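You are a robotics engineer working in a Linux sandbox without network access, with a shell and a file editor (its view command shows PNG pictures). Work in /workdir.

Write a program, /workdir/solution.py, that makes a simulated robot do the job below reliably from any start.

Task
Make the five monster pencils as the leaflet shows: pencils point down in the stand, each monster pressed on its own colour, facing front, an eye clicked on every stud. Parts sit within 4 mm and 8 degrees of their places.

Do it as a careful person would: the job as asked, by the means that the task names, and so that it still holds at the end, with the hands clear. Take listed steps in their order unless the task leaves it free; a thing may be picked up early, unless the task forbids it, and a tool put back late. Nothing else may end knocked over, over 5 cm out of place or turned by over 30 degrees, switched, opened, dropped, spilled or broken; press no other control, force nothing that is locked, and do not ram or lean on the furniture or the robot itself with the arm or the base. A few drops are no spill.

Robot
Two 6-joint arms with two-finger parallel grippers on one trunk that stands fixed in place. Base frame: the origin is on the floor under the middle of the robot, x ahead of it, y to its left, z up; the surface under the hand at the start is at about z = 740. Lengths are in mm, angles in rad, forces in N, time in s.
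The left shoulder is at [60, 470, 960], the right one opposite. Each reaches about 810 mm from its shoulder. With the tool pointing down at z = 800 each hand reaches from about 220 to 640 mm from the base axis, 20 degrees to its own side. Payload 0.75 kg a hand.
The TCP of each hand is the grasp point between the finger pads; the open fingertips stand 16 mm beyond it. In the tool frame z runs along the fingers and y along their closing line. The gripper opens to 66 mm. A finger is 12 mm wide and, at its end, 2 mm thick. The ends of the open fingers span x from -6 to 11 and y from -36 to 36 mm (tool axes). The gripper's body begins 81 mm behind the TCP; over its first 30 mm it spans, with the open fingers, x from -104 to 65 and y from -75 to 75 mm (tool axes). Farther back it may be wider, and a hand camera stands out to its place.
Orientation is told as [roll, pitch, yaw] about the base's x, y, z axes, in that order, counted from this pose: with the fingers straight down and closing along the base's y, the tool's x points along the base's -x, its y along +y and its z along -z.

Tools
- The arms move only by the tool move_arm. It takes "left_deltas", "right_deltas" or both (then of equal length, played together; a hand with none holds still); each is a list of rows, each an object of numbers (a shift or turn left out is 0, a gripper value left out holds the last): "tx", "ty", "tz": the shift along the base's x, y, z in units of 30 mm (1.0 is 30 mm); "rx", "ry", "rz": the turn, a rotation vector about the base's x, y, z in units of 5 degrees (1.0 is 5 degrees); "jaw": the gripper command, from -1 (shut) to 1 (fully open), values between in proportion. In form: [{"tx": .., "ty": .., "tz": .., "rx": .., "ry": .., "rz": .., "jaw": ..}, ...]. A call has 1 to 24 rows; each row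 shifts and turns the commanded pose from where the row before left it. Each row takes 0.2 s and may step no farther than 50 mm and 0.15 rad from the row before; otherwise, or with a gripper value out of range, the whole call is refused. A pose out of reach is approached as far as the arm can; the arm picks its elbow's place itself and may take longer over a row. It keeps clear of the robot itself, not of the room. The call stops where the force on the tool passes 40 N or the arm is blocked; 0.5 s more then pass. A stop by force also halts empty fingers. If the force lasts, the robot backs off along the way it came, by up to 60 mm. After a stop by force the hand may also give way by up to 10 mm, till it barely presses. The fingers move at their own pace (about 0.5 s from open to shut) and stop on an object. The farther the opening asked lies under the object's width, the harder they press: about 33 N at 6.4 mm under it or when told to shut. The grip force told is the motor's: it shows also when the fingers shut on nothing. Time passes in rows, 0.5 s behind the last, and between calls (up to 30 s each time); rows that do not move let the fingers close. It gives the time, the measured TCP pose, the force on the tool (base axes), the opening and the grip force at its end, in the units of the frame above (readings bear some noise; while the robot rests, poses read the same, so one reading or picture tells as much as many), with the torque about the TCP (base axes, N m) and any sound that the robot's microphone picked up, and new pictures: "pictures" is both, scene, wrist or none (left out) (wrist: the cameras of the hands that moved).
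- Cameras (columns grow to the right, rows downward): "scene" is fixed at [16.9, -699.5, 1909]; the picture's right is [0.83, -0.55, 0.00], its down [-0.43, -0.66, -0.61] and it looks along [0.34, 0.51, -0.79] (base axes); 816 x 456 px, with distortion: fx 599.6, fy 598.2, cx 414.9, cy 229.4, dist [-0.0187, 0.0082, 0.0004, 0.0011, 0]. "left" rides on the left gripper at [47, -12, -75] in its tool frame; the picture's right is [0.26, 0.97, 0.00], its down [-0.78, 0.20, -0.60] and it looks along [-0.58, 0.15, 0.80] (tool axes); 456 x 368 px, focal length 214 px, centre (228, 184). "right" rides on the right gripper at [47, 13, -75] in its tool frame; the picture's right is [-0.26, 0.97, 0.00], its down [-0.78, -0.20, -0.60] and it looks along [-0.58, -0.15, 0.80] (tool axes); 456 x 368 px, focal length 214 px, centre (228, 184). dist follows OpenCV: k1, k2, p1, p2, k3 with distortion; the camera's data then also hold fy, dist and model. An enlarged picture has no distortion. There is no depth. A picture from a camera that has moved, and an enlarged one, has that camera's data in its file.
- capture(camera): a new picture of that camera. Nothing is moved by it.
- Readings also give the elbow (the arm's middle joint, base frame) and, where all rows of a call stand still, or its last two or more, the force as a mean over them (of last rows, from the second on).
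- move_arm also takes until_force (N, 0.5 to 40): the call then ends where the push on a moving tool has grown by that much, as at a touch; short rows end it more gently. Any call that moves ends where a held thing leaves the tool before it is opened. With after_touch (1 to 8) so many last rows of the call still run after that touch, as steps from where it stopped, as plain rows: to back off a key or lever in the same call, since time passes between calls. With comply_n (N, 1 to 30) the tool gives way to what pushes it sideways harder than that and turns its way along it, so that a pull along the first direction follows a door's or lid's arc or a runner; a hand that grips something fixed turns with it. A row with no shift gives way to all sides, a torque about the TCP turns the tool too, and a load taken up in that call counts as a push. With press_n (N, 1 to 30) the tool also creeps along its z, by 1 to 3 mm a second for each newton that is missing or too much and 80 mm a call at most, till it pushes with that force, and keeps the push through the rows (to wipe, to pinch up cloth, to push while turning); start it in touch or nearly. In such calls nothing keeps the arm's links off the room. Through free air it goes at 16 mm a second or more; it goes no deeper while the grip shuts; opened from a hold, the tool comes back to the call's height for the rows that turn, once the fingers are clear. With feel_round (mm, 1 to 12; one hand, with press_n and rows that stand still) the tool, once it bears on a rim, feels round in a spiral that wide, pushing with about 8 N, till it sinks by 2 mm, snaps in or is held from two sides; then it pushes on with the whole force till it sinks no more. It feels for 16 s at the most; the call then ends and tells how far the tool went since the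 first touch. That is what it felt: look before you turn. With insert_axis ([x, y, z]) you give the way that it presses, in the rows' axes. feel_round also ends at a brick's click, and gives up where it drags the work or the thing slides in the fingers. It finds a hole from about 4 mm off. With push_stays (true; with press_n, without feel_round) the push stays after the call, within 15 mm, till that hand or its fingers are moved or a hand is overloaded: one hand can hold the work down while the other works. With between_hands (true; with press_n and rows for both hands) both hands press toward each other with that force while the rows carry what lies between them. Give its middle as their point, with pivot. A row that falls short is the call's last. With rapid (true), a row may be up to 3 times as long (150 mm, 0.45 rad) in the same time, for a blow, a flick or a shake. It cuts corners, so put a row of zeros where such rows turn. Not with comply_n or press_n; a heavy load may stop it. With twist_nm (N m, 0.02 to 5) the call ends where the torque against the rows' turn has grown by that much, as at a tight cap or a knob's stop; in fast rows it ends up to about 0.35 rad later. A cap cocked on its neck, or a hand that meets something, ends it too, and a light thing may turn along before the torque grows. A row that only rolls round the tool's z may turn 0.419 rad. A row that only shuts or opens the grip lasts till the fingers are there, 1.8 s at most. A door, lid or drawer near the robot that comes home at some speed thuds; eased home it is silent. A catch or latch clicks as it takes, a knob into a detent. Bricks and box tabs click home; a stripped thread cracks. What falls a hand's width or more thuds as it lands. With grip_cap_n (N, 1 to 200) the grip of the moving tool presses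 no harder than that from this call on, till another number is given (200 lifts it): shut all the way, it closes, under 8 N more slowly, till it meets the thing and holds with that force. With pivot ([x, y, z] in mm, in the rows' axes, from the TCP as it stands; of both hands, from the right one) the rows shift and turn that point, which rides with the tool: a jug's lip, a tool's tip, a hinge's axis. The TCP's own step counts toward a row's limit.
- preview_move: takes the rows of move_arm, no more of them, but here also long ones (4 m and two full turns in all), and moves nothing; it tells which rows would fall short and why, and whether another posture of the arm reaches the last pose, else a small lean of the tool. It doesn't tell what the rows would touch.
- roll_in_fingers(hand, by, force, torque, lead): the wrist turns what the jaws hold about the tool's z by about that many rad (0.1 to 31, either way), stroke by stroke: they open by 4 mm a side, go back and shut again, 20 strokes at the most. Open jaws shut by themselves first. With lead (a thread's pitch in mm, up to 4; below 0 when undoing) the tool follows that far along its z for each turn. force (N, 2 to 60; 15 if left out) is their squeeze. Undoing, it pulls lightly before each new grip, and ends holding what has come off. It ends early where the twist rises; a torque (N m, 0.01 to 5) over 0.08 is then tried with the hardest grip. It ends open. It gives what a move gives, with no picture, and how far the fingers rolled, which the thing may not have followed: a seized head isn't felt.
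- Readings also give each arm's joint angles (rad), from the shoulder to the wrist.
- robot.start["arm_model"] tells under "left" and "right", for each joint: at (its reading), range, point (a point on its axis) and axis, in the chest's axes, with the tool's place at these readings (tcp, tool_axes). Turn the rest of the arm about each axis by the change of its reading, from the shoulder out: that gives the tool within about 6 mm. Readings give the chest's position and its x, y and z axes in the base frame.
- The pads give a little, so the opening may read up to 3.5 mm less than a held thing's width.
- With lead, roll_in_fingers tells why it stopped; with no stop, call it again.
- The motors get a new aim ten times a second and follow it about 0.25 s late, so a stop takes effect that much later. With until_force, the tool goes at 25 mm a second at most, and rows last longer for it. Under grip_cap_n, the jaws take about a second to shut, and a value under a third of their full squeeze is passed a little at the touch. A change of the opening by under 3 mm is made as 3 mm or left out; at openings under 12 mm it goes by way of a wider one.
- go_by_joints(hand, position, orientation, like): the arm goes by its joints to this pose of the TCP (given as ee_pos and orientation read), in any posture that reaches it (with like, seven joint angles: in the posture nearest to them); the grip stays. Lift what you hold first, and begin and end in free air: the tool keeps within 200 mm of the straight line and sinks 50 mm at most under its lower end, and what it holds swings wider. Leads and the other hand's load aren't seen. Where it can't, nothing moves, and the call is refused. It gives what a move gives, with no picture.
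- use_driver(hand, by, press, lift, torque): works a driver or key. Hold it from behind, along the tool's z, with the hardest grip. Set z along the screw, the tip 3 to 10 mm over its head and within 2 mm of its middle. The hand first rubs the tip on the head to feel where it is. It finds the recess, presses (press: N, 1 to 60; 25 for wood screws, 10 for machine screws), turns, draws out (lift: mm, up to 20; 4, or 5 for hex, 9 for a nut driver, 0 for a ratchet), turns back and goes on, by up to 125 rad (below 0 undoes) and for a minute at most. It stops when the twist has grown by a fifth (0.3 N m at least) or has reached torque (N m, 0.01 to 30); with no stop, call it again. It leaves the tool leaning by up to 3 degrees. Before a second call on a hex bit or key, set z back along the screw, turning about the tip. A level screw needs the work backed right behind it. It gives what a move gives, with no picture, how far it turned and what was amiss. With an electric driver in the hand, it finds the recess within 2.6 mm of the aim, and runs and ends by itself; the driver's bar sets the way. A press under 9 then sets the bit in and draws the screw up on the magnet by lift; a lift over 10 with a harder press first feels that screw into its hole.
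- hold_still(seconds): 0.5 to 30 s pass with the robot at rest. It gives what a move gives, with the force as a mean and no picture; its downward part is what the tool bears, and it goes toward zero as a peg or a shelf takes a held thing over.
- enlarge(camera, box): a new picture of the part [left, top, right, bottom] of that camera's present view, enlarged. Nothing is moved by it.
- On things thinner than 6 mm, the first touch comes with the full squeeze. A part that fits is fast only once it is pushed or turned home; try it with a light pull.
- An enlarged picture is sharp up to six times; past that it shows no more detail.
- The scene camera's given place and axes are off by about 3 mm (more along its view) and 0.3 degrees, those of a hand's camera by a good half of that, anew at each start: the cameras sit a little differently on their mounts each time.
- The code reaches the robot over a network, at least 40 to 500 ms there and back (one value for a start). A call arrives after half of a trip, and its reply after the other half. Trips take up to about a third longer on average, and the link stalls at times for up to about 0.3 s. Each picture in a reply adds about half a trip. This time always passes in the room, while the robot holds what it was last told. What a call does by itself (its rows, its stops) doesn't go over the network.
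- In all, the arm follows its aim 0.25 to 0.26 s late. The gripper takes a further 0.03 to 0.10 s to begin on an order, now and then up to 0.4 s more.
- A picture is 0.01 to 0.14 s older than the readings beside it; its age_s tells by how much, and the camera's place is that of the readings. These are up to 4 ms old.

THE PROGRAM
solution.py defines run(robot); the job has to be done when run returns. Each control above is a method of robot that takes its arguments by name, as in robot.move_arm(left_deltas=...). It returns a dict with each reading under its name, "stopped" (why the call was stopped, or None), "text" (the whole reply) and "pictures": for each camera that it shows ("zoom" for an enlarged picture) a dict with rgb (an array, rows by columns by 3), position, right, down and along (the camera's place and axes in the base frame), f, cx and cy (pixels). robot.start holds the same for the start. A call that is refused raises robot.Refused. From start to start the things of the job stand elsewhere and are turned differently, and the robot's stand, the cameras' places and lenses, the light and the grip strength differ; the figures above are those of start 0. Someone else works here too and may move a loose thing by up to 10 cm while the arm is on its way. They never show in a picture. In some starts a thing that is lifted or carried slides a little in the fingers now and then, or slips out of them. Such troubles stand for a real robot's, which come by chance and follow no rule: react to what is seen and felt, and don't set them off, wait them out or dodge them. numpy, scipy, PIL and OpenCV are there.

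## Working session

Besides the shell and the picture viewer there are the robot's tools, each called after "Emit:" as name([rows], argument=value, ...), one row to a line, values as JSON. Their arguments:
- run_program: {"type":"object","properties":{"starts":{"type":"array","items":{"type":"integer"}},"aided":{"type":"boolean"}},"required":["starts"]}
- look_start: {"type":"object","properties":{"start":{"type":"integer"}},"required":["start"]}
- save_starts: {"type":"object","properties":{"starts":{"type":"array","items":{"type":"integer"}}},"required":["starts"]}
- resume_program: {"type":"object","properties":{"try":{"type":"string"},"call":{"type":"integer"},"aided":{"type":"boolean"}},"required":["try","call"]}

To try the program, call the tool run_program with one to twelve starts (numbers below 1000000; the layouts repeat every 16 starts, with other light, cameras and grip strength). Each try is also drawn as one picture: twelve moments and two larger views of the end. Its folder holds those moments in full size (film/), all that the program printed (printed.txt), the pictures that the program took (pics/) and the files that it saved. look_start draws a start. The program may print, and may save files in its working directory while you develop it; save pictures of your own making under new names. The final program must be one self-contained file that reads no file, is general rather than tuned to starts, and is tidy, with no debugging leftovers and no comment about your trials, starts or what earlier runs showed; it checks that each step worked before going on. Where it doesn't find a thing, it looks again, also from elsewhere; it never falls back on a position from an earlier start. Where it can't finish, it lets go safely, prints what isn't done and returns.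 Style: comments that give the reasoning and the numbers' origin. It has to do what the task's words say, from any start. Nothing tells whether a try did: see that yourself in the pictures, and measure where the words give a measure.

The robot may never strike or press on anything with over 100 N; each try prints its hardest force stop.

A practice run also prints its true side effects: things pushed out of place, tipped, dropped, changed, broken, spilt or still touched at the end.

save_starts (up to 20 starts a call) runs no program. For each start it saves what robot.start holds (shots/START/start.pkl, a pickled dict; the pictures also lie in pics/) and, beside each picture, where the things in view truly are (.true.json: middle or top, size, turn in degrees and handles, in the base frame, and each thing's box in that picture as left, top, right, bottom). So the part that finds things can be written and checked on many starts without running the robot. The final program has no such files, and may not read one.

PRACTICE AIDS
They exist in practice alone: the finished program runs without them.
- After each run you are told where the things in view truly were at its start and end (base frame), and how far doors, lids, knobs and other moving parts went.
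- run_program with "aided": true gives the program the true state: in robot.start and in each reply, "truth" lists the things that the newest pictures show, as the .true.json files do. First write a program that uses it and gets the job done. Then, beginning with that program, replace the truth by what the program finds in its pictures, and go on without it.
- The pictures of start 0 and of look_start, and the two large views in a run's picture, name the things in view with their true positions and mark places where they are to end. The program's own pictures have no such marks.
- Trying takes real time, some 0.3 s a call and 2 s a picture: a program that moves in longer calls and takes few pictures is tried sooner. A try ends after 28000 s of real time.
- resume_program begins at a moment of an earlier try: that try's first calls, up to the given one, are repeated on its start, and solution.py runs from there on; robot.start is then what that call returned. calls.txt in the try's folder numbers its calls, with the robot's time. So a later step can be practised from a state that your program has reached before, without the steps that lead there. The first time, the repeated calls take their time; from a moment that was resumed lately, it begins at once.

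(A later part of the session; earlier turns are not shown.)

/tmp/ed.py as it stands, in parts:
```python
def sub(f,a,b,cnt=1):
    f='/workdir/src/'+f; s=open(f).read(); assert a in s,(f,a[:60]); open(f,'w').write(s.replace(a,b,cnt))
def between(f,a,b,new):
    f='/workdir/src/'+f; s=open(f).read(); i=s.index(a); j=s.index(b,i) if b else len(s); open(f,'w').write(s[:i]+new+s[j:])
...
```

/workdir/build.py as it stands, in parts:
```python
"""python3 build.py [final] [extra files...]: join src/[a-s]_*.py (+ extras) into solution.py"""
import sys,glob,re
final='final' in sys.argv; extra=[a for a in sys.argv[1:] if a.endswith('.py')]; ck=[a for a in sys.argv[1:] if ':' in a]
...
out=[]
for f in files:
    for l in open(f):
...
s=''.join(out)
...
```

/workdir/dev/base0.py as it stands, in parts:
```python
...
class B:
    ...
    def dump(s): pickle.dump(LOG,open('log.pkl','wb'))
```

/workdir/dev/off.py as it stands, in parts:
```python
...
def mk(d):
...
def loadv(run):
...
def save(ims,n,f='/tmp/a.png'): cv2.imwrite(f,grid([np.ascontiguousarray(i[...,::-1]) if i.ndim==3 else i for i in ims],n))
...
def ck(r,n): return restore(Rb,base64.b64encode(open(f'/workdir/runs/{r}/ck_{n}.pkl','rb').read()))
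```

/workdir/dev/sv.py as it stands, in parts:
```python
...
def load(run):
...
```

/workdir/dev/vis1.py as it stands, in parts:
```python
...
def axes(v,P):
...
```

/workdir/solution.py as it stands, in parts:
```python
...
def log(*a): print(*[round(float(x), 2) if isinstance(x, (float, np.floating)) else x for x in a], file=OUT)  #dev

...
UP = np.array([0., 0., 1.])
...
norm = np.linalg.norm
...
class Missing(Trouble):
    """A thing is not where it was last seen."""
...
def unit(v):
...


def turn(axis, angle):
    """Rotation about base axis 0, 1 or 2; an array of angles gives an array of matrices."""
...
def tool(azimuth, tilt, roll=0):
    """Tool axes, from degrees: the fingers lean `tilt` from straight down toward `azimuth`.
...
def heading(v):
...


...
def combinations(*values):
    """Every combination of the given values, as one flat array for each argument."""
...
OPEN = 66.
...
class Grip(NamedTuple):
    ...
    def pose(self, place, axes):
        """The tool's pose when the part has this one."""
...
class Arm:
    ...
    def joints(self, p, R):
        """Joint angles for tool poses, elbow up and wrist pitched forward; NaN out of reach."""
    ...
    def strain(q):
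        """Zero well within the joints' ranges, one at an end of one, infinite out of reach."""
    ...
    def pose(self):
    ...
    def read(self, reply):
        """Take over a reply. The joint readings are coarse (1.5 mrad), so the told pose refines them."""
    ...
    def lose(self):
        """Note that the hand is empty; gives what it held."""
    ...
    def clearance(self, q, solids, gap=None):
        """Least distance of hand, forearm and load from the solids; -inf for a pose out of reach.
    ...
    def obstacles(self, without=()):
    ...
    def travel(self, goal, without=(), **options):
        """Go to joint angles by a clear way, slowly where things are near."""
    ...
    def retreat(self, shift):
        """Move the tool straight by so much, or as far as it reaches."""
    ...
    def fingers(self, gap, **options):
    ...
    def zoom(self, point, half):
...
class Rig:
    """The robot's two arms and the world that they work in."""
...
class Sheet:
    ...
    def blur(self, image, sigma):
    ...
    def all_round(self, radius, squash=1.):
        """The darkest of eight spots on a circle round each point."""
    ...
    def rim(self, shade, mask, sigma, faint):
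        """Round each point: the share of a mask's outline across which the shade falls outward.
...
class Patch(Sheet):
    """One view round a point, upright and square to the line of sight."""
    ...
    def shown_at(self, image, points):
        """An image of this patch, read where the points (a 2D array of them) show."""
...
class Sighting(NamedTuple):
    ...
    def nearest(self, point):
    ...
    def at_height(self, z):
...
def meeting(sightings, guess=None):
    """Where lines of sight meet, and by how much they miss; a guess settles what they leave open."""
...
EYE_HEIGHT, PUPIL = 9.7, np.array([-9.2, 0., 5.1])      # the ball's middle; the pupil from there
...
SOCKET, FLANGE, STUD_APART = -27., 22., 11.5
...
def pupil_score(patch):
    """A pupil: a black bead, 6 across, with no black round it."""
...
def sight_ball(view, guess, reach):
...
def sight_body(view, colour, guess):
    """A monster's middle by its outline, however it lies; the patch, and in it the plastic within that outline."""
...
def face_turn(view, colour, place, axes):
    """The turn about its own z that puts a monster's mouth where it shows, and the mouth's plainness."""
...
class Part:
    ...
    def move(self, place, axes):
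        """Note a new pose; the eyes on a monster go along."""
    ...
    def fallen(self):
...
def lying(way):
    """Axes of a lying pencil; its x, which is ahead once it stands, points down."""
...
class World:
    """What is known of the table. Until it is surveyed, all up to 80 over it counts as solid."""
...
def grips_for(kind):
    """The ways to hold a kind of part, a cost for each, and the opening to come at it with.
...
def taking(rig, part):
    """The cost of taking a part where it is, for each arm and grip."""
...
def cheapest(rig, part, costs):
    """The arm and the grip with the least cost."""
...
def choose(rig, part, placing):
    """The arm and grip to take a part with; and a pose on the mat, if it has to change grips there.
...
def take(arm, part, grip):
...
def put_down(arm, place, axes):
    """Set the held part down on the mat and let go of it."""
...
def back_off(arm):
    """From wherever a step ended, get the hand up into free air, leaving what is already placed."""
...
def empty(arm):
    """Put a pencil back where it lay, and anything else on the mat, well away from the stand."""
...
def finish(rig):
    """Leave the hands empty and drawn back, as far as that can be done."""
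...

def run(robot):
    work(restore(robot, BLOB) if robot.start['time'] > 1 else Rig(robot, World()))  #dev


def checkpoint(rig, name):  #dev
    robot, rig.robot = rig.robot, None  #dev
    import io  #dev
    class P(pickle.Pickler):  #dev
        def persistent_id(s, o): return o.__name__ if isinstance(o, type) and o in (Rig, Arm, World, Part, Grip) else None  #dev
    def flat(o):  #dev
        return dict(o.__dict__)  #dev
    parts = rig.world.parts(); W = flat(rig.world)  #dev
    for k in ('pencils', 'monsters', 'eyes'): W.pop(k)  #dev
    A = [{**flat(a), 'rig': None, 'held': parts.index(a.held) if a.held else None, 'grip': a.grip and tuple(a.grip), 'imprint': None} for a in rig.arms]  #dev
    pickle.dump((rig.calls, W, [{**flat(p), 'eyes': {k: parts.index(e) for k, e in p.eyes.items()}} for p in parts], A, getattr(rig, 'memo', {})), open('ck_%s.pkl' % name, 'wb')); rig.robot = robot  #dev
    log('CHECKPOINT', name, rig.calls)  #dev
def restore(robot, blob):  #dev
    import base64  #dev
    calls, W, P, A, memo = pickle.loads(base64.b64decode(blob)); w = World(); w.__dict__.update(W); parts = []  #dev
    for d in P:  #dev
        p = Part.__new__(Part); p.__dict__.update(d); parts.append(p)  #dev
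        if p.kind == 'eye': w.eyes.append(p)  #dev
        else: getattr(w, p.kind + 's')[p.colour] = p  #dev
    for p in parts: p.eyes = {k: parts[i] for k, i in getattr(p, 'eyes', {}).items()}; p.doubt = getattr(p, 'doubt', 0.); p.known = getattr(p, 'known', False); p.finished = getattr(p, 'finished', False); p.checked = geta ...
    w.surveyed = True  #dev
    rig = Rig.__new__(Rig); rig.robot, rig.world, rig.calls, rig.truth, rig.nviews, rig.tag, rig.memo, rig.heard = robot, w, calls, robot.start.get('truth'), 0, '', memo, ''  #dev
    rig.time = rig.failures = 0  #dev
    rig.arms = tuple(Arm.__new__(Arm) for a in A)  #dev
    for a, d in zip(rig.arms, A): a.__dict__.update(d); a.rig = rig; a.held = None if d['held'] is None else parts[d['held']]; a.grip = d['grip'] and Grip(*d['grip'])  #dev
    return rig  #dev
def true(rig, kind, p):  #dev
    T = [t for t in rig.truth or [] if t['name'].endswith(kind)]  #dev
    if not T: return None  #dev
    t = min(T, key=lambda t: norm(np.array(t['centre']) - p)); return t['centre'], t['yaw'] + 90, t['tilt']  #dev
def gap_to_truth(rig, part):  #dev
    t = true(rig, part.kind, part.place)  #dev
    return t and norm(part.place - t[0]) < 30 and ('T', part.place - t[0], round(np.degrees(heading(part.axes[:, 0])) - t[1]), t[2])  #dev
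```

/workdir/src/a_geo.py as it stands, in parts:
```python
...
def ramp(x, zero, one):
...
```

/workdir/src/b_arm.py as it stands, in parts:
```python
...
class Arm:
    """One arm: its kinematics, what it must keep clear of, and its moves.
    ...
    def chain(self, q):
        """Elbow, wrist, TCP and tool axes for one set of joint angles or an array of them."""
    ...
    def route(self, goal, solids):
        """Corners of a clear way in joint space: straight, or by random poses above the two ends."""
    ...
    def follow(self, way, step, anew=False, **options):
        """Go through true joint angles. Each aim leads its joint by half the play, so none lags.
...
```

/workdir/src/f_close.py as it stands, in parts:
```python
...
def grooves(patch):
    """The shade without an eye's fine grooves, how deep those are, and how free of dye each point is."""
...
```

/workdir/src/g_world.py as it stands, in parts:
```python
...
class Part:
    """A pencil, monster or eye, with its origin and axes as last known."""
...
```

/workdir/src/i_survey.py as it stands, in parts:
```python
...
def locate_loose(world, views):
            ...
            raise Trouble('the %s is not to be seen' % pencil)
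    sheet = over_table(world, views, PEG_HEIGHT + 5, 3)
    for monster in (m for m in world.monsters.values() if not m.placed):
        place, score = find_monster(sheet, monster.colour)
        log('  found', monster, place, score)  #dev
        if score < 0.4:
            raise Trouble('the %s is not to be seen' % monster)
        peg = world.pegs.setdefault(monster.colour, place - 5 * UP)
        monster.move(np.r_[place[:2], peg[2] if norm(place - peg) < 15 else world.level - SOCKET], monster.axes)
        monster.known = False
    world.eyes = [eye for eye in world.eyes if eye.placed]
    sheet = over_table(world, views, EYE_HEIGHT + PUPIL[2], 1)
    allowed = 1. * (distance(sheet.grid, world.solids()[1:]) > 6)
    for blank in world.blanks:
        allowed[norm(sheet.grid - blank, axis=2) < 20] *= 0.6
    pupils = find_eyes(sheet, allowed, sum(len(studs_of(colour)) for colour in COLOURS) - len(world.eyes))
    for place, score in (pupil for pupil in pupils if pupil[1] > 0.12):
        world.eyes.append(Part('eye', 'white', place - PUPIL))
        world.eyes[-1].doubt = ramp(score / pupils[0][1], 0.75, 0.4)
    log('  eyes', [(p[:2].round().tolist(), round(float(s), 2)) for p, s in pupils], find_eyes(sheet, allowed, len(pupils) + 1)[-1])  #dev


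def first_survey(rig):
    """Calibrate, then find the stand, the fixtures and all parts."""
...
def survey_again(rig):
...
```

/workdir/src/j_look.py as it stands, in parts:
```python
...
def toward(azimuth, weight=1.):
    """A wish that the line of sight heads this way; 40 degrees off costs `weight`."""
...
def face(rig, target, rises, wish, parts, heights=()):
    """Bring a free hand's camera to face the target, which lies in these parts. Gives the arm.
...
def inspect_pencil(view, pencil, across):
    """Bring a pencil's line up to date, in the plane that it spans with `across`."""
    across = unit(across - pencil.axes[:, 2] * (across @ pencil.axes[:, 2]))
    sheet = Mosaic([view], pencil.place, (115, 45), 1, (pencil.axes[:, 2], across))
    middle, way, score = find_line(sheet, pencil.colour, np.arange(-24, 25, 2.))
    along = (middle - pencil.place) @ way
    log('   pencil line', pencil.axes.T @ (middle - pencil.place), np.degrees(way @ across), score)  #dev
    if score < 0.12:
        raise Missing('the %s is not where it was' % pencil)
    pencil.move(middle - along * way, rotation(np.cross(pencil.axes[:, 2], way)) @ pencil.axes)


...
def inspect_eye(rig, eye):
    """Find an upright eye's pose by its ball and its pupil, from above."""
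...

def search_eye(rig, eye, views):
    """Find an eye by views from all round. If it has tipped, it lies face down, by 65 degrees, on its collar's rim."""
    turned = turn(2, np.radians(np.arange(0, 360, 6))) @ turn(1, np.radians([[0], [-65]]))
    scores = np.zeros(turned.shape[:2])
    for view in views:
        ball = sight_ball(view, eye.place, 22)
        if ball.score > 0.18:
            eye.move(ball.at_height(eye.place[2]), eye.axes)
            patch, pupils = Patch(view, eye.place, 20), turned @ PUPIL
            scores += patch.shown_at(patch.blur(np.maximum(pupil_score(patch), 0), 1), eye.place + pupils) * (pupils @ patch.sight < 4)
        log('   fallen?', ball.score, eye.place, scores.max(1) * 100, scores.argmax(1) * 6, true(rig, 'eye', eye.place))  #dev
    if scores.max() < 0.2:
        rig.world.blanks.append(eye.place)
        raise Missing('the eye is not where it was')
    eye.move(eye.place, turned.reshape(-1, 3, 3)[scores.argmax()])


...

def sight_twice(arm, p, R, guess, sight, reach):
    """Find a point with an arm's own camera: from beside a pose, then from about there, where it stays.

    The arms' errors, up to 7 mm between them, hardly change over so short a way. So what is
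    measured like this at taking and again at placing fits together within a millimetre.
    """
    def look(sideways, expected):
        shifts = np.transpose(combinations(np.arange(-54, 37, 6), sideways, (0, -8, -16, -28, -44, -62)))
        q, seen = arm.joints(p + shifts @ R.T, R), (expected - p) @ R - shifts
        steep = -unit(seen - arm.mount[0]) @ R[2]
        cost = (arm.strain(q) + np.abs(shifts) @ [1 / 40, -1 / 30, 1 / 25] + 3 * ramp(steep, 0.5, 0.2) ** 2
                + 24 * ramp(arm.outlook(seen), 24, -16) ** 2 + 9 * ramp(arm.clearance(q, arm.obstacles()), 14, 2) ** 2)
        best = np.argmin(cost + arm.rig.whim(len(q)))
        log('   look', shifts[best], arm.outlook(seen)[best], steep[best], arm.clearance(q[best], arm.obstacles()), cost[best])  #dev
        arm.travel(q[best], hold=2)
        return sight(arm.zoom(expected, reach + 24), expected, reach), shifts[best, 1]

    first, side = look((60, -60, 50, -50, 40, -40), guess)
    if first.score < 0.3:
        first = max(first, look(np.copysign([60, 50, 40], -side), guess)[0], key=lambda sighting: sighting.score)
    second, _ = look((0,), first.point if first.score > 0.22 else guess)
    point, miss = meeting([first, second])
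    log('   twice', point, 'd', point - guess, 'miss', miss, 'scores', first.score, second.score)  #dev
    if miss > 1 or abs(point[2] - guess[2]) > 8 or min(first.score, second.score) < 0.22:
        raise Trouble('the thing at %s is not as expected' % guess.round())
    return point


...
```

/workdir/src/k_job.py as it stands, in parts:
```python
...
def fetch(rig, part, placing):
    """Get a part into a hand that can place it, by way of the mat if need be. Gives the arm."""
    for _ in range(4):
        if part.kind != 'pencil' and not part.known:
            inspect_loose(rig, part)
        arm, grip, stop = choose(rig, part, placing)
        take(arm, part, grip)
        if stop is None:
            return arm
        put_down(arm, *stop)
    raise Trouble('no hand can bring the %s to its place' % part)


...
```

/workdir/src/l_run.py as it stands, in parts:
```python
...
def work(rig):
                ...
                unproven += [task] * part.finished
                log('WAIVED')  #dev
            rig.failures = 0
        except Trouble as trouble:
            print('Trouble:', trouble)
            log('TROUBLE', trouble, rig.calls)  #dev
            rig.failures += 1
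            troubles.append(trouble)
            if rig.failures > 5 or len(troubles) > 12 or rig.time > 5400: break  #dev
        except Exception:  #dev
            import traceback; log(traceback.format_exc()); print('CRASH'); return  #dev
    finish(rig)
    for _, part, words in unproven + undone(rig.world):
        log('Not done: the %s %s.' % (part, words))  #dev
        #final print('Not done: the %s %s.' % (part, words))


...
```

```bash
cd /workdir; cat > /tmp/e7.py <<'E'
exec(open('/workdir/dev/ed.py').read())
between('j_look.py', "def search_eye(", "def sight_twice(", '''def all_round(rig, part, rises, half):
    """Close-ups of a part on the mat from three sides."""
    return [face(rig, part.place, rises, toward(azimuth, 2), [part]).zoom(part.place, half) for azimuth in (2.1, 0, -2.1)]


def search_eye(rig, eye):
    """Find roughly how an eye rests. If it has tipped, it lies face down, by 65 degrees, on its collar's rim."""
    turned = turn(2, np.radians(np.arange(0, 360, 6))) @ turn(1, np.radians([[0], [-65]]))
    scores, pupils = np.zeros(turned.shape[:2]), turned @ PUPIL
    for view in all_round(rig, eye, (-48, -38), 44):
        ball = sight_ball(view, eye.place, 22)
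        if ball.score > 0.18:
            eye.move(ball.at_height(eye.place[2]), eye.axes)
            patch = Patch(view, eye.place, 20)
            plain = patch.blur(np.maximum(pupil_score(patch), 0), 1)
            scores += patch.shown_at(plain, eye.place + pupils) * (pupils @ patch.sight < 4)    # not behind the ball
        log('   fallen?', ball.score, eye.place, scores.max(1) * 100, scores.argmax(1) * 6, true(rig, 'eye', eye.place))  #dev
    if scores.max() < 0.15:
        rig.world.blanks.append(eye.place)
        raise Missing('the eye is not where it was')
    eye.move(eye.place, turned.reshape(-1, 3, 3)[scores.argmax()])


def search_monster(rig, monster):
    """Find roughly how a monster rests on the mat: its studs show whether it stands, or which way it lies."""
    level = rig.world.level
    seen = [sight_body(view, monster.colour, monster.place) for view in all_round(rig, monster, (-38, -30), 64)]
    middle, miss = meeting([body for body, _, _ in seen])
    ways = np.r_[[UP], turn(2, np.radians(np.arange(0, 360, 6)))[:, :, 0]]
    scores = sum(patch.shown_at(patch.blur(studs, 8), body.nearest(middle) + 24 * ways[None])[0] for body, patch, studs in seen)
    log('   fallen?', middle, miss, scores[0], scores.max(), np.degrees(heading(scores ** 2 @ ways)), true(rig, 'monster', middle))  #dev
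    if miss > 6 or scores.max() < 0.02:
        raise Missing('the %s is not where it was' % monster)
    if scores.max() > 1.5 * scores[0]:      # its middle is 15 high on its back, 23 on its side
        monster.move(np.r_[middle[:2], np.clip(middle[2] + 2, level + 15, level + 23)], lying(unit(scores[1:] ** 2 @ ways[1:])))
    else:
        faces = [face_turn(patch.view, monster.colour, body.point + 3 * UP, np.eye(3)) for body, patch, _ in seen]
        log('   faces', np.array(faces) * [57.3, 100])  #dev
        monster.move(np.r_[middle[:2], level - SOCKET], turn(2, max(faces, key=lambda found: found[1])[0]))


def inspect_loose(rig, part):
    """Find a loose monster's or eye's pose. One that the survey left in doubt may have fallen."""
    search, inspect = (search_eye, inspect_eye) if part.kind == 'eye' else (search_monster, inspect_monster)
    if part.doubt > 0.4 or part.fallen():
        search(rig, part)
    if not part.fallen():
        inspect(rig, part)
    part.known, part.doubt = True, 0.


''')
sub('j_look.py', """> 1.8:
        raise Missing""", """> 1.8:
        rig.world.blanks.append(eye.place)
        raise Missing""")
sub('i_survey.py', """        monster.move(np.r_[place[:2], peg[2] if norm(place - peg) < 15 else world.level - SOCKET], monster.axes)
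        monster.known = False
""", """        monster.known, monster.doubt = False, float(norm(place - peg) > 15)
        monster.move(np.r_[place[:2], world.level - SOCKET if monster.doubt else peg[2]], monster.axes)
""")
sub('i_survey.py', "pupil[1] > 0.12", "pupil[1] > 0.09")
E
python3 /tmp/e7.py; python3 - <<'E'
s='''

def run(robot):
    rig = Rig(robot, World()); first_survey(rig); w = rig.world; rng = np.random.default_rng(int(rig.time * 10))
    rig.tag = 'prep'
    two = w.holes[2][1] > 45
    jobs = sorted(w.eyes, key=lambda e: -e.place[1])[:3] + [w.monsters[c] for c in (('green', 'orange') if two else ('green', 'purple'))]
    spots = [(-140, 200), (-150, -10), (-150, -80), (-110, 120), (-100, 20)]
    for k, (part, (x, y)) in enumerate(zip(jobs, spots)):
        try:
            if part.kind == 'eye': inspect_eye(rig, part)
            else: part.move(part.place, turn(2, 0.))
            if part.kind == 'eye':
                grips = grips_for('eye')[0]; cost = taking(rig, part) + 3 * (np.abs(grips.axes[:, 1, 2]) > 0.1)
                arm, grip = cheapest(rig, part, cost)
            else: arm, grip = cheapest(rig, part, taking(rig, part))
            take(arm, part, grip)
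            spot = np.r_[w.holes[2][:2] + [x, y], w.level + (75 if part.kind == 'eye' else 50)]
            best = []
            for a, t, r in zip(*combinations(np.arange(-180, 180, 15.), np.arange(0, 61, 10.), (0, 180, 30, -30))):
                R = tool(a, t, r); axes = R @ arm.grip.axes
                if axes[2, 2] < (0.7 if part.kind == 'eye' else 0.5 if k == 4 or two else 2) and (part.kind == 'eye' or axes[0, 2] < 0.3):
                    q = arm.joints(spot - R @ arm.grip.at, R)
                    if arm.strain(q) < 1 and arm.clearance(q, arm.obstacles(), OPEN)[0] > 5: best.append((q, a, t, r))
            q, a, t, r = best[rng.integers(len(best))]
            arm.travel(q, hold=2); arm.lose(); arm.fingers(OPEN); arm.retreat(60 * UP)
            part.move(np.r_[spot[:2], w.level + 20], np.eye(3))
            log('DROPPED', part, spot, a, t, r)
        except (Trouble, ValueError) as t:
            log('T', t)
            for arm in rig.arms:
                back_off(arm); empty(arm)
    survey_again(rig); checkpoint(rig, 'dropped')
    for part in [e for e in w.eyes if e.doubt > 0.4] + jobs[3:]:
        for attempt in range(2):
            try:
                log('==', part, part.place, part.doubt); rig.tag = 'search %s' % part
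                inspect_loose(rig, part)
                if not part.fallen(): break
                arm, grip, stop = choose(rig, part, taking(rig, part) * 0 if 0 else np.zeros(taking(rig, part).shape))
                take(arm, part, grip); put_down(arm, *stop); log('RIGHTED', true(rig, part.kind, part.place), part.place, np.degrees(heading(part.axes[:, 0])))
            except Trouble as t:
                log('T', t)
                for arm in rig.arms:
                    back_off(arm); empty(arm)
    finish(rig)
'''
open('/workdir/src/t_9.py','w').write(s)
E
python3 build.py t_9.py; python3 -m pyflakes solution.py 2>/dev/null | head; cat > /tmp/d6.py <<'E'
exec(open('/workdir/dev/off.py').read())
import glob
r='040_start160'; f=sorted(glob.glob(f'/workdir/runs/{r}/ck_*.pkl'),key=lambda f:int(f.split('_')[-1][:-4]))[0]; rig=ck(r,f.split('_')[-1][:-4]); w=rig.world
OUT=open('/dev/null','w')
jobs = sorted(w.eyes, key=lambda e: -e.place[1])[:3] + [w.monsters[c] for c in ('green', 'purple')]
spots = [(-140, 200), (-150, -10), (-150, -80), (-110, 120), (-100, 20)]
for k, (part, (x, y)) in enumerate(zip(jobs, spots)):
    if part.kind == 'eye':
        grips = grips_for('eye')[0]; cost = taking(rig, part) + 3 * (np.abs(grips.axes[:, 1, 2]) > 0.1)
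        arm, grip = cheapest(rig, part, cost)
    else: arm, grip = cheapest(rig, part, taking(rig, part))
    arm.held,arm.grip=part,grip
    spot = np.r_[w.holes[2][:2] + [x, y], w.level + (75 if part.kind == 'eye' else 50)]; best=[]
    for a, t, r in zip(*combinations(np.arange(-180, 180, 15.), np.arange(0, 61, 10.), (0, 180, 30, -30))):
        R = tool(a, t, r); axes = R @ arm.grip.axes
        if axes[2, 2] < (0.7 if part.kind == 'eye' else 0.5) and (part.kind == 'eye' or axes[0, 2] < 0.3):
            q = arm.joints(spot - R @ arm.grip.at, R)
            if arm.strain(q) < 1 and arm.clearance(q, arm.obstacles(), OPEN)[0] > 5: best.append((int(a), int(t), int(r)))
    print(part,arm.name,len(best),best[:6]); arm.lose()
E
python3 /tmp/d6.py
```

```text
white eye right 0 []
white eye right 45 [(-30, 40, 180), (-15, 60, 0), (-15, 60, 30), (-15, 60, -30), (0, 60, 0), (0, 60, 30)]
white eye right 63 [(-60, 40, 180), (-45, 40, 180), (-45, 50, 180), (-45, 60, 0), (-45, 60, 180), (-45, 60, 30)]
green monster right 6 [(30, 50, 180), (45, 40, 180), (45, 50, 180), (75, 40, 180), (75, 50, 180), (90, 50, 180)]
purple monster right 20 [(0, 30, 180), (0, 40, 180), (0, 50, 180), (15, 30, 180), (15, 40, 180), (15, 50, 180)]
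```

```bash
cd /workdir; sed -i 's/(-140, 200)/(-160, 60)/' src/t_9.py; python3 build.py t_9.py
```

```text
(no output)
```

Emit:
run_program(starts=[184,197], aided=true)

```text
start 184: the program ran to its end; ended at 1343 s after 540 calls; force stops 0; side effects: none; picture: runs/042_start184/film.png
truly, at the start (base frame, mm): class pencil middle [507.0, 347.0, 767.0], turned -90.0 degrees; class pencil middle [507.0, 233.0, 767.0], turned -90.0 degrees; class pencil middle [507.0, 385.0, 767.0], turned -90.0 degrees; class pencil middle [507.0, 309.0, 767.0], turned -90.0 degrees; class pencil middle [507.0, 271.0, 767.0], turned -90.0 degrees; knitted monster middle [530.0, -242.0, 792.0], turned -81.0 degrees; snap-on eye middle [443.0, -112.0, 758.0], turned -16.0 degrees; knitted monster middle [615.0, -205.0, 792.0], turned -90.0 degrees; snap-on eye middle [432.0, -172.0, 758.0], turned -107.0 degrees; snap-on eye middle [445.0, -237.0, 758.0], turned -149.0 degrees; knitted monster middle [530.0, -317.0, 792.0], turned -93.0 degrees; snap-on eye middle [432.0, -276.0, 758.0], turned -97.0 degrees; snap-on eye middle [377.0, -145.0, 758.0], turned -126.0 degrees; knitted monster middle [615.0, -355.0, 792.0], turned -104.0 degrees; snap-on eye middle [377.0, -199.0, 758.0], turned -50.0 degrees; knitted monster middle [615.0, -280.0, 792.0], turned -85.0 degrees
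truly, at the end (base frame, mm): class pencil middle [507.0, 347.0, 767.0], turned -90.0 degrees; class pencil middle [507.0, 233.0, 767.0], turned -90.0 degrees; class pencil middle [507.0, 385.0, 767.0], turned -90.0 degrees; class pencil middle [507.0, 309.0, 767.0], turned -90.0 degrees; class pencil middle [507.0, 271.0, 767.0], turned -90.0 degrees; knitted monster middle [360.0, 181.0, 776.0], turned -26.0 degrees; snap-on eye middle [362.0, 63.0, 758.0], turned 134.0 degrees; knitted monster middle [376.0, -98.0, 776.0], turned -123.0 degrees; snap-on eye middle [356.0, -142.0, 759.0], turned 45.0 degrees; snap-on eye middle [444.0, -237.0, 758.0], turned -149.0 degrees; knitted monster middle [528.0, -317.0, 792.0], turned -94.0 degrees; snap-on eye middle [430.0, -276.0, 758.0], turned -97.0 degrees; snap-on eye middle [433.0, -55.0, 759.0], turned -31.0 degrees; knitted monster middle [613.0, -356.0, 792.0], turned -104.0 degrees; snap-on eye middle [375.0, -199.0, 758.0], turned -50.0 degrees; knitted monster middle [613.0, -281.0, 792.0], turned -86.0 degrees

start 197: the program ran to its end; ended at 1148 s after 466 calls; force stops 0; side effects: none; picture: runs/042_start197/film.png
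truly, at the start (base frame, mm): class pencil middle [507.0, 397.0, 767.0], turned -90.0 degrees; class pencil middle [507.0, 283.0, 767.0], turned -90.0 degrees; class pencil middle [507.0, 435.0, 767.0], turned -90.0 degrees; class pencil middle [507.0, 359.0, 767.0], turned -90.0 degrees; class pencil middle [507.0, 321.0, 767.0], turned -90.0 degrees; knitted monster middle [530.0, -192.0, 792.0], turned -81.0 degrees; snap-on eye middle [419.0, -56.0, 758.0], turned 112.0 degrees; knitted monster middle [615.0, -155.0, 792.0], turned -90.0 degrees; snap-on eye middle [432.0, -122.0, 758.0], turned -107.0 degrees; snap-on eye middle [432.0, -173.0, 758.0], turned -126.0 degrees; knitted monster middle [530.0, -267.0, 792.0], turned -93.0 degrees; snap-on eye middle [432.0, -226.0, 758.0], turned -97.0 degrees; snap-on eye middle [377.0, -95.0, 758.0], turned -126.0 degrees; knitted monster middle [615.0, -305.0, 792.0], turned -104.0 degrees; snap-on eye middle [377.0, -149.0, 758.0], turned -50.0 degrees; knitted monster middle [615.0, -230.0, 792.0], turned -85.0 degrees
truly, at the end (base frame, mm): class pencil middle [507.0, 397.0, 767.0], turned -90.0 degrees; class pencil middle [507.0, 283.0, 767.0], turned -90.0 degrees; class pencil middle [507.0, 435.0, 767.0], turned -90.0 degrees; class pencil middle [507.0, 359.0, 767.0], turned -90.0 degrees; class pencil middle [507.0, 321.0, 767.0], turned -90.0 degrees; knitted monster middle [359.0, -88.0, 776.0], turned 70.0 degrees; snap-on eye middle [352.0, 158.0, 759.0], turned 87.0 degrees; knitted monster middle [614.0, -155.0, 792.0], turned -90.0 degrees; snap-on eye middle [429.0, -84.0, 758.0], turned -163.0 degrees; snap-on eye middle [431.0, -173.0, 758.0], turned -126.0 degrees; knitted monster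 middle [379.0, 229.0, 776.0], turned 178.0 degrees; snap-on eye middle [431.0, -226.0, 758.0], turned -97.0 degrees; snap-on eye middle [367.0, 16.0, 758.0], turned -63.0 degrees; knitted monster middle [614.0, -305.0, 792.0], turned -104.0 degrees; snap-on eye middle [376.0, -149.0, 758.0], turned -50.0 degrees; knitted monster middle [614.0, -230.0, 792.0], turned -85.0 degrees
```

```bash
cd /workdir; for s in 184 197; do echo $s; grep -E "DROPPED|^T |^==|fallen\?|faces|RIGHTED|  eyes|found .* monster|choose|>>|   eye \[|   monster \[" runs/042_start$s/o.txt | sed -n '/DROPPED/,$p' | cut -c1-200 | grep -v "found.*monster.*79[0-9]\.[0-9]\] 0.[6-9]"; done
```

```text
184
DROPPED white eye [362.  83. 823.] 30.0 60.0 30
   eye [ 379.4 -145.7  757.7] -35.76 scores 1.1 0.7 9.14 ([377.0, -145.0, 758.0], -36.0, 0)
DROPPED white eye [372.  13. 823.] 75.0 60.0 0
   eye [ 434.6 -171.7  757.7] -16.38 scores 1.05 0.55 9.69 ([432.0, -172.0, 758.0], -17.0, 0)
DROPPED white eye [372. -57. 823.] 0.0 60.0 0
DROPPED green monster [412. 143. 798.] 90.0 50.0 180
DROPPED purple monster [422.  43. 798.] 90.0 40.0 180
  found green monster [374. 134. 796.] 1.0
  found purple monster [413.  26. 796.] 0.64
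  found orange monster [ 521. -310.  796.] 0.88
  found blue monster [ 608. -349.  796.] 0.99
  found red monster [ 608. -274.  796.] 1.0
  eyes [([369.0, -300.0], 0.46), ([423.0, -273.0], 0.44), ([369.0, -246.0], 0.44), ([370.0, -203.0], 0.43), ([440.0, -228.0], 0.42), ([342.0, -55.0], 0.22), ([355.0, 81.0], 0.21), ([366.0, -11.0], 0.1
== white eye [351.2 -55.  757.7] 0.81
   fallen? 0.67 [342.5 -57.4 757.7] [ 0.3 18.3] [ 78 156] ([342.0, -57.0, 758.0], 204.0, 153)
   fallen? 0.88 [342.4 -56.5 757.7] [ 0.3 37.2] [78 42] ([342.0, -57.0, 758.0], 204.0, 153)
   fallen? 0.95 [342.3 -54.6 757.7] [ 0.3 37.2] [78 42] ([342.0, -57.0, 758.0], 204.0, 153)
  choose 2.03 inf (array([ 357. , -137. ,  757.7]), np.float64(-60.0))
RIGHTED ([356.0, -142.0, 759.0], 135.0, 122) [ 357.  -137.   757.7] -60.0
== white eye [ 357.  -137.   757.7] 0.0
   eye [ 356.5 -143.   757.7] -51.94 scores 0.75 0.55 9.45 ([356.0, -142.0, 759.0], 135.0, 122)
== white eye [364.2  81.  757.7] 0.86
   fallen? 0.65 [353.9  77.7 757.7] [ 0.  25.2] [ 84 144] ([356.0, 78.0, 757.0], 34.0, 71)
   fallen? 1.04 [353.8  78.7 757.7] [ 0.1 35.1] [300  36] ([356.0, 78.0, 757.0], 34.0, 71)
   fallen? 0.75 [352.7  80.4 757.7] [ 0.1 35.1] [144  36] ([356.0, 78.0, 757.0], 34.0, 71)
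  choose 1.97 inf (array([357. ,  63. , 757.7]), np.float64(-150.0))
RIGHTED ([362.0, 63.0, 758.0], 224.0, 0) [357.   63.  757.7] -150.0
== white eye [357.   63.  757.7] 0.0
   eye [360.1  63.2 757.7] -134.42 scores 1.26 0.63 9.66 ([362.0, 63.0, 758.0], 224.0, 0)
== white eye [375.2 -11.  757.7] 1.0
   fallen? 0.54 [366.6 -12.9 757.7] [ 0.  22.6] [306 120] ([369.0, -14.0, 758.0], -63.0, 180)
   fallen? 0.82 [366.4 -12.4 757.7] [ 1.6 22.6] [ 60 120] ([369.0, -14.0, 758.0], -63.0, 180)
   fallen? 0.64 [367.  -10.  757.7] [ 3.9 22.6] [180 120] ([369.0, -14.0, 758.0], -63.0, 180)
  choose 1.74 inf (array([427. , -57. , 757.7]), np.float64(-120.0))
RIGHTED ([433.0, -55.0, 759.0], 59.0, 122) [427.  -57.  757.7] -120.0
== white eye [427.  -57.  757.7] 0.0
   eye [430.4 -54.7 757.7] -134.62 scores 0.91 0.42 8.9 ([433.0, -55.0, 759.0], 59.0, 122)
== green monster [374. 134. 775.] 1.0
   fallen? [378.3 134.2 764.6] 0.72 0.0 0.22 -57.3 ([384.0, 128.0, 768.0], -60.0, 95)
  choose 4.86 inf (array([357., 183., 775.]), np.float64(60.0))
RIGHTED ([360.0, 181.0, 776.0], 64.0, 1) [357. 183. 775.] 60.0
== green monster [357. 183. 775.] 0.0
   monster [358.3 183.  775.3] 65.26 pair 60.0 scores 0.88 0.38 0.67 miss 0.28 lean [0. 0.] ([360.0, 181.0, 776.0], 64.0, 1)
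== purple monster [413.  26. 775.] 1.0
   fallen? [419.7  36.8 762.5] 2.06 0.0 0.2 -96.35 ([422.0, 33.0, 764.0], 270.0, 93)
  choose 2.51 inf (array([377., -97., 775.]), np.float64(-30.0))
RIGHTED ([376.0, -98.0, 776.0], -33.0, 2) [377. -97. 775.] -30.0
== purple monster [377. -97. 775.] 0.0
   monster [377.8 -97.7 773.5] -31.85 pair -32.0 scores 0.83 0.47 0.42 miss 0.15 lean [0. 0.] ([376.0, -98.0, 776.0], -33.0, 2)
197
DROPPED white eye [360.  131.  818.5] 15.0 60.0 0
   eye [373.5 -97.9 753.2] -35.69 scores 0.89 0.71 9.3 ([377.0, -95.0, 758.0], -36.0, 0)
DROPPED white eye [370.   61.  818.5] 75.0 50.0 180
   eye [ 429.2 -123.3  753.2] -15.94 scores 0.89 0.7 9.25 ([432.0, -122.0, 758.0], -17.0, 0)
DROPPED white eye [370.   -9.  818.5] 15.0 60.0 -30
T high <= 0
DROPPED orange monster [420.   91.  793.5] 45.0 40.0 180
  eyes [([364.0, -199.0], 0.5), ([364.0, -254.0], 0.49), ([420.0, -170.0], 0.49), ([419.0, -227.0], 0.48), ([365.0, -156.0], 0.47), ([352.0, 19.0], 0.33), ([363.0, -14.0], 0.16), ([331.0, 110.0], 0.15
== white eye [372.2 -14.  753.2] 1.0
   fallen? 0.51 [359.5 -12.6 753.2] [ 0.6 16.7] [228 132] ([368.0, -13.0, 757.0], 5.0, 72)
   fallen? 1.06 [364.5 -11.3 753.2] [ 0.6 26.8] [228 348] ([368.0, -13.0, 757.0], 5.0, 72)
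   fallen? 0.82 [364.3 -10.3 753.2] [ 1.7 26.8] [288 348] ([368.0, -13.0, 757.0], 5.0, 72)
  choose 4.4 inf (array([423. , -89. , 753.2]), np.float64(-60.0))
RIGHTED ([429.0, -84.0, 758.0], -73.0, 0) [423.  -89.  753.2] -60.0
== white eye [423.  -89.  753.2] 0.0
   eye [423.6 -88.4 753.2] -72.9 scores 0.88 0.61 9.84 ([429.0, -84.0, 758.0], -73.0, 0)
== white eye [340.2 110.  753.2] 1.0
   fallen? 0.75 [334.2 125.2 753.2] [ 0.1 21.4] [126  66] ([343.0, 123.0, 758.0], 237.0, 180)
   fallen? 0.86 [340.4 125.6 753.2] [ 0.1 48.3] [126  60] ([343.0, 123.0, 758.0], 237.0, 180)
   fallen? 0.94 [340.2 126.  753.2] [ 0.3 48.3] [162  60] ([343.0, 123.0, 758.0], 237.0, 180)
  choose 1.62 inf (array([353. , 151. , 753.2]), np.float64(0.0))
RIGHTED ([352.0, 158.0, 759.0], 177.0, 122) [353.  151.  753.2] 0.0
== white eye [353.  151.  753.2] 0.0
   eye [349.5 158.4 753.2] -20.91 scores 0.58 0.35 9.04 ([352.0, 158.0, 759.0], 177.0, 122)
== green monster [353.  -88.  770.5] 1.0
   fallen? [353.8 -86.9 763.6] 2.82 0.33 0.33 -77.61 ([359.0, -88.0, 776.0], 160.0, 1)
   faces [[ 125.8   18.5]
   monster [356.5 -86.2 770. ] -41.29 pair -25.48 scores 0.86 0.42 0.05 miss 0.25 lean [0. 0.] ([359.0, -88.0, 776.0], 160.0, 1)
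T the green monster is not as it should be
== green monster [356.9 -85.6 770.5] 1.0
   fallen? [353.8 -86.9 764.1] 2.96 0.33 0.33 -59.62 ([359.0, -88.0, 776.0], 160.0, 1)
   faces [[ 166.    17.8]
   monster [353.9 -91.5 773. ] 160.21 pair 166.0 scores 0.86 0.67 0.61 miss 3.46 lean [0. 0.] ([359.0, -88.0, 776.0], 160.0, 1)
== orange monster [434.   74.  770.5] 1.0
   fallen? [445.6  61.5 757.1] 3.19 0.0 0.14 -142.29 ([447.0, 57.0, 765.0], 42.0, 90)
  choose 3.25 inf (array([373. , 231. , 770.5]), np.float64(90.0))
RIGHTED ([379.0, 229.0, 776.0], 268.0, 1) [373.  231.  770.5] 90.0
== orange monster [373.  231.  770.5] 0.0
   monster [375.5 230.5 770.4] 105.23 pair 88.0 scores 0.87 0.35 0.07 miss 0.15 lean [0. 0.] ([379.0, 229.0, 776.0], 268.0, 1)
T the orange monster is not as it should be
```

```bash
cd /workdir; cat > /tmp/d7.py <<'E'
exec(open('/workdir/dev/off.py').read())
ims=[]; D=[]
for s in 184,197:
    for v in loadv(f'042_start{s}'):
        if v.tag=='search white eye':
            d=v.axes@np.r_[(np.array(v.rgb.shape[1::-1])/2-v.middle)/v.f,1]; c=v.place+d*(756-v.place[2])/d[2]
            T=[t for t in v.truth if t['name'].endswith('eye')]; t=min(T,key=lambda t:norm(np.array(t['centre'])-c))
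            if t['tilt']>5:
                b=sight_ball(v,c,22); im=patch(v,b.point,17,170).copy()
                cv2.putText(im,'%d y%d r%d'%(t['tilt'],t['yaw'],np.degrees(np.arcsin(unit(d)[2]))),(2,12),0,0.45,(255,0,0)); ims.append(im); D.append((v.__dict__,b.at_height(756),t))
pickle.dump(D,open('/tmp/fallen.pkl','wb'))
save(ims,7)
E
python3 /tmp/d7.py
```

```text
(no output)
```

View /tmp/a.png

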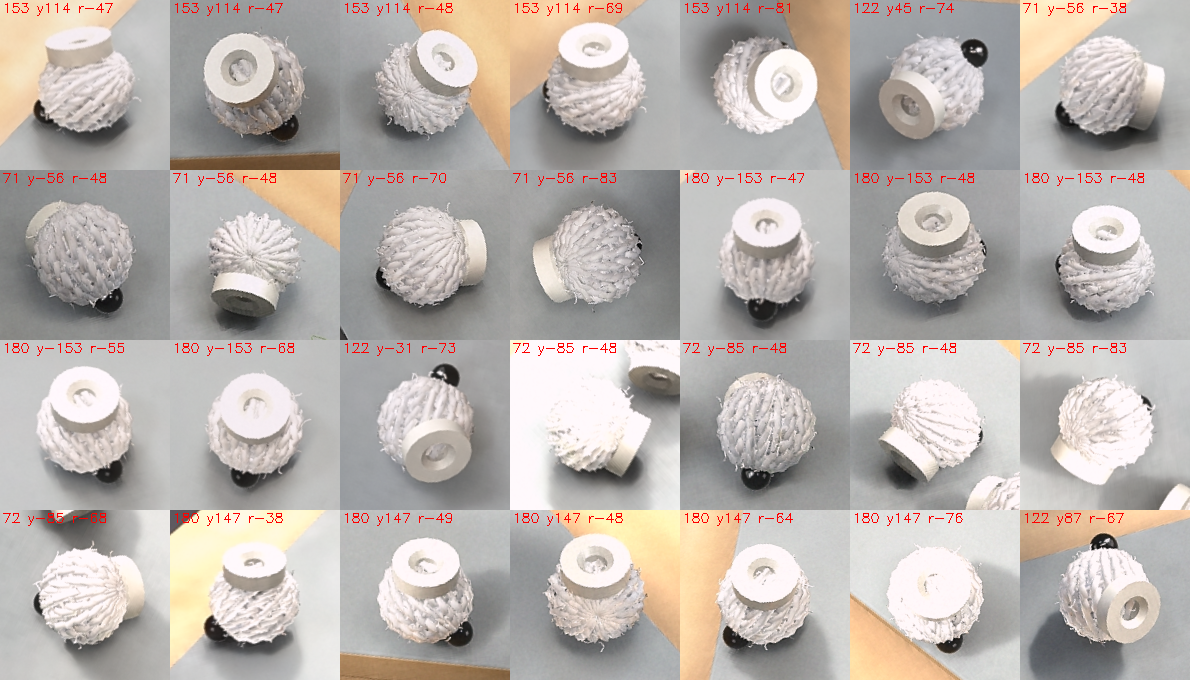

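```bash
cd /workdir; cat > /tmp/d8.py <<'E'
exec(open('/workdir/dev/off.py').read())
D=[(mk(d),c,t) for d,c,t in pickle.load(open('/tmp/fallen.pkl','rb'))]
G=[D[0:3],D[6:9],D[11:14],D[17:20],D[22:25],D[5:6],D[16:17],D[27:28]]
for s in 176,181:
    V=[v for v in loadv(f'041_start{s}') if v.tag.startswith(('above','side')) and 'eye' in v.tag]
    for k in range(0,len(V),3):
        g=[]
        for v in V[k:k+3]:
            d=v.axes@np.r_[(np.array(v.rgb.shape[1::-1])/2-v.middle)/v.f,1]; c=v.place+d*(756-v.place[2])/d[2]
            g.append((v,sight_ball(v,c,22).at_height(756),min([t for t in v.truth if t['name'].endswith('eye')],key=lambda t:norm(np.array(t['centre'])-c))))
        G.append(g)
pit=np.arange(-180,180,12); turned = turn(2, np.radians(np.arange(0, 360, 6))) @ turn(1, np.radians(pit[:,None]))
ims=[]
for g in G:
    P=np.zeros(turned.shape[:2]); C=P.copy()
    for v,c,t in g:
        patch=Patch(v,c,20); pupils=turned@PUPIL; collars=-9*turned[...,2]
        plain=patch.blur(np.maximum(pupil_score(patch),0),1.5)
        P+=patch.shown_at(plain,c+pupils)*(pupils@patch.sight<4)
        filled,ribs,undyed=grooves(patch); inside=norm(patch.at,axis=2)<8.5
        ribs=patch.blur(ribs,0.5); smooth=np.clip(1-ribs/np.percentile(ribs[inside],70),0,1)
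        sm=patch.blur((smooth-0.35)*inside,3)
        C+=patch.shown_at(sm,c+collars)*ramp(collars@patch.sight,3,-1)
        ims.append((np.dstack([smooth*inside]*3)*255).astype(np.uint8)[::-1])
    def best(S): i=np.unravel_index(S.argmax(),S.shape); return int(pit[i[0]]),int(i[1]*6),round(float(S.max()),2)
    print(t['tilt'],(t['yaw']+90)%360,'P',best(P),'C',best(C),'sum',best(P+C),best(P+0.5*C), 'upright',(P+C)[15].max().round(2))
save(ims[:36],9)
E
python3 /tmp/d8.py
```

```text
153 204.0 P (-168, 228, 0.31) C (-180, 0, 0.5) sum (-180, 222, 0.77) (-168, 228, 0.54) upright 0.01
71 34.0 P (-72, 42, 0.33) C (-84, 36, 0.11) sum (-72, 42, 0.43) (-72, 42, 0.38) upright 0.0
180 297.0 P (-168, 306, 0.22) C (-156, 294, 0.41) sum (-156, 300, 0.6) (-168, 306, 0.4) upright 0.02
72 5.0 P (-168, 0, 0.22) C (-168, 288, 0.49) sum (-180, 174, 0.68) (-180, 174, 0.44) upright 0.01
180 237.0 P (-60, 60, 0.36) C (-156, 294, 0.41) sum (-168, 240, 0.71) (-168, 240, 0.53) upright 0.0
122 135.0 P (144, 132, 0.21) C (-144, 342, 0.14) sum (144, 132, 0.33) (144, 132, 0.27) upright 0.2
122 59.0 P (-12, 228, 0.16) C (-144, 276, 0.2) sum (132, 48, 0.26) (132, 48, 0.21) upright 0.15
122 177.0 P (120, 168, 0.13) C (-156, 48, 0.22) sum (132, 168, 0.24) (132, 168, 0.18) upright 0.13
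0 359.0 P (0, 0, 0.71) C (-72, 144, 0.02) sum (0, 0, 0.71) (0, 0, 0.71) upright 0.71
0 210.0 P (0, 210, 0.66) C (-108, 72, 0.05) sum (0, 210, 0.66) (0, 210, 0.66) upright 0.66
0 213.0 P (0, 210, 0.56) C (-108, 108, 0.3) sum (0, 210, 0.56) (0, 210, 0.56) upright 0.56
0 212.0 P (0, 210, 0.66) C (-60, 0, 0.0) sum (0, 210, 0.66) (0, 210, 0.66) upright 0.66
0 211.0 P (0, 210, 0.61) C (-144, 126, 0.27) sum (0, 210, 0.61) (0, 210, 0.61) upright 0.61
0 359.0 P (0, 0, 0.66) C (-156, 180, 0.16) sum (0, 0, 0.66) (0, 0, 0.66) upright 0.66
0 359.0 P (0, 0, 0.67) C (-156, 144, 0.21) sum (0, 0, 0.67) (0, 0, 0.67) upright 0.67
0 269.0 P (0, 270, 0.6) C (-60, 0, 0.0) sum (0, 270, 0.6) (0, 270, 0.6) upright 0.6
```

```bash
cd /workdir; cat > /tmp/e8.py <<'E'
exec(open('/workdir/dev/ed.py').read())
between('j_look.py', "def search_eye(", "def search_monster(", '''def search_eye(rig, eye):
    """Find roughly how an eye rests, by its pupil and its smooth collar. One that has tipped lies on its face or back.

    One grip can roll it by 72 degrees, so no more is noted; what is left shows at the next search.
    """
    yaws, pitches = combinations(np.radians(np.arange(0, 360, 6)), np.radians(np.arange(-156, 204, 12)))
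    turned = turn(2, yaws) @ turn(1, pitches)
    scores, pupils, collars = np.zeros(len(turned)), turned[None] @ PUPIL, -9 * turned[None, :, :, 2]
    for view in all_round(rig, eye, (-48, -38), 44):
        ball = sight_ball(view, eye.place, 22)
        if ball.score > 0.18:
            eye.move(ball.at_height(eye.place[2]), eye.axes)
            patch = Patch(view, eye.place, 20)
            ribs, on_ball = patch.blur(grooves(patch)[1], 0.5), (norm(patch.at, axis=2) < 8.5) & (patch.grey < 248)
            smooth = (ramp(ribs, np.percentile(ribs[norm(patch.at, axis=2) < 8.5], 70) + 1e-3, 0) - 0.35) * on_ball
            for image, points in (patch.blur(np.maximum(pupil_score(patch), 0), 1.5), pupils), (patch.blur(smooth, 3) / 2, collars):
                scores += (patch.shown_at(image, eye.place + points) * (points @ patch.sight < 3))[0]   # unless behind the ball
        log('   fallen?', ball.score, eye.place, scores.max(), np.degrees([yaws[scores.argmax()], pitches[scores.argmax()]]), true(rig, 'eye', eye.place))  #dev
    if scores.max() < 0.15:
        rig.world.blanks.append(eye.place)
        raise Missing('the eye is not where it was')
    eye.move(eye.place, turn(2, yaws[scores.argmax()]) @ turn(1, np.clip(pitches[scores.argmax()], -1.25, 1.25)))


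''')
sub('j_look.py', "    if part.doubt > 0.4 or part.fallen():", "    if part.doubt > 0.4:")
sub('j_look.py', "    part.known, part.doubt = True, 0.\n", "    part.known, part.doubt = True, float(part.fallen())\n")
sub('k_job.py', """    for _ in range(4):
        if part.kind != 'pencil' and not""", """    for _ in range(6):
        if part.kind != 'pencil' and not""")
E
python3 /tmp/e8.py; python3 build.py; cat > /tmp/d9.py <<'E'
exec(open('/tmp/d8.py').read().split('pit=np')[0])
class R: truth=None
rig=R(); rig.world=World(); OUT=open('/dev/null','w')
for g in G:
    all_round=lambda *a:[x[0] for x in g]
    e=Part('eye','white',g[0][1]+[8,0,0]); t=g[0][2]
    try: search_eye(rig,e); print(t['tilt'],(t['yaw']+90)%360,'->',np.degrees(heading(e.axes[:,1])-np.pi/2).round()%360,np.degrees(-np.arcsin(e.axes[2,0])).round())
    except Trouble as x: print(x)
E
python3 /tmp/d9.py; grep -n "def all_round" src/*.py
```

```text
153 204.0 -> 222.0 72.0
71 34.0 -> 48.0 -72.0
180 297.0 -> 300.0 -72.0
72 5.0 -> 180.0 -72.0
180 237.0 -> 240.0 72.0
122 135.0 -> 132.0 72.0
122 59.0 -> 48.0 72.0
122 177.0 -> 168.0 72.0
0 359.0 -> 0.0 -0.0
0 210.0 -> 210.0 -0.0
0 213.0 -> 210.0 -0.0
0 212.0 -> 210.0 -0.0
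0 211.0 -> 210.0 -0.0
0 359.0 -> 0.0 -0.0
0 359.0 -> 0.0 -0.0
0 269.0 -> 270.0 -0.0
src/d_see.py:45:    def all_round(self, radius, squash=1.):
src/j_look.py:111:def all_round(rig, part, rises, half):
```

```bash
cd /workdir; sed -i 's/def all_round(rig/def look_round(rig/; s/in all_round(rig/in look_round(rig/' src/j_look.py; sed -i 's/rig.time > 5400/rig.time > 8000/' src/l_run.py; cat > src/t_10.py <<'E'


_travel = Arm.travel
def slipping_travel(self, goal, without=(), **options):
    w, memo = self.rig.world, self.rig.__dict__.setdefault('memo', {})
    part = self.held
    if part and part.place[2] < 880 and self.chain(goal)[2][2] > 930:
        done = sum(e.placed for e in w.eyes); y = w.holes[2][1]
        key = part.colour if part.kind == 'monster' else (part.kind, done)
        if key not in memo and (y < 45 and key in ('red', ('eye', 7)) or 45 < y < 95 and key in (('eye', 5), ('eye', 7))):
            memo[key] = 1
            corners = [self.q] + self.route(goal, self.obstacles(without))
            way = np.concatenate([self.between(a, b, 24) for a, b in zip(corners, corners[1:])])
            self.follow(way[:max(1, len(way) // 4)], 20, anew=True, hold=1)
            self.fingers(OPEN); self.fingers(0); log('INJECTED SLIP', part, part.place)
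    return _travel(self, goal, without, **options)
Arm.travel = slipping_travel
E
python3 build.py; (timeout 280 python3 dev/fake.py 1 & timeout 280 python3 dev/fake.py 15; wait); grep -hE "TROUBLE|Error|line |Not done" /tmp/fake1.txt /tmp/fake15.txt | head; tail -2 /tmp/fake1.txt | cut -c1-150; python3 build.py t_10.py
```

```text
1 calls 1058 sim 2808 pics 224 cpu 100 undone 0
15 calls 1096 sim 2922 pics 230 cpu 108 undone 0
   has eye 1.0 1.0 0.0 9.2 None
  travel right [ 308.1 -406.6 1049.2] 0 room 33.18
```

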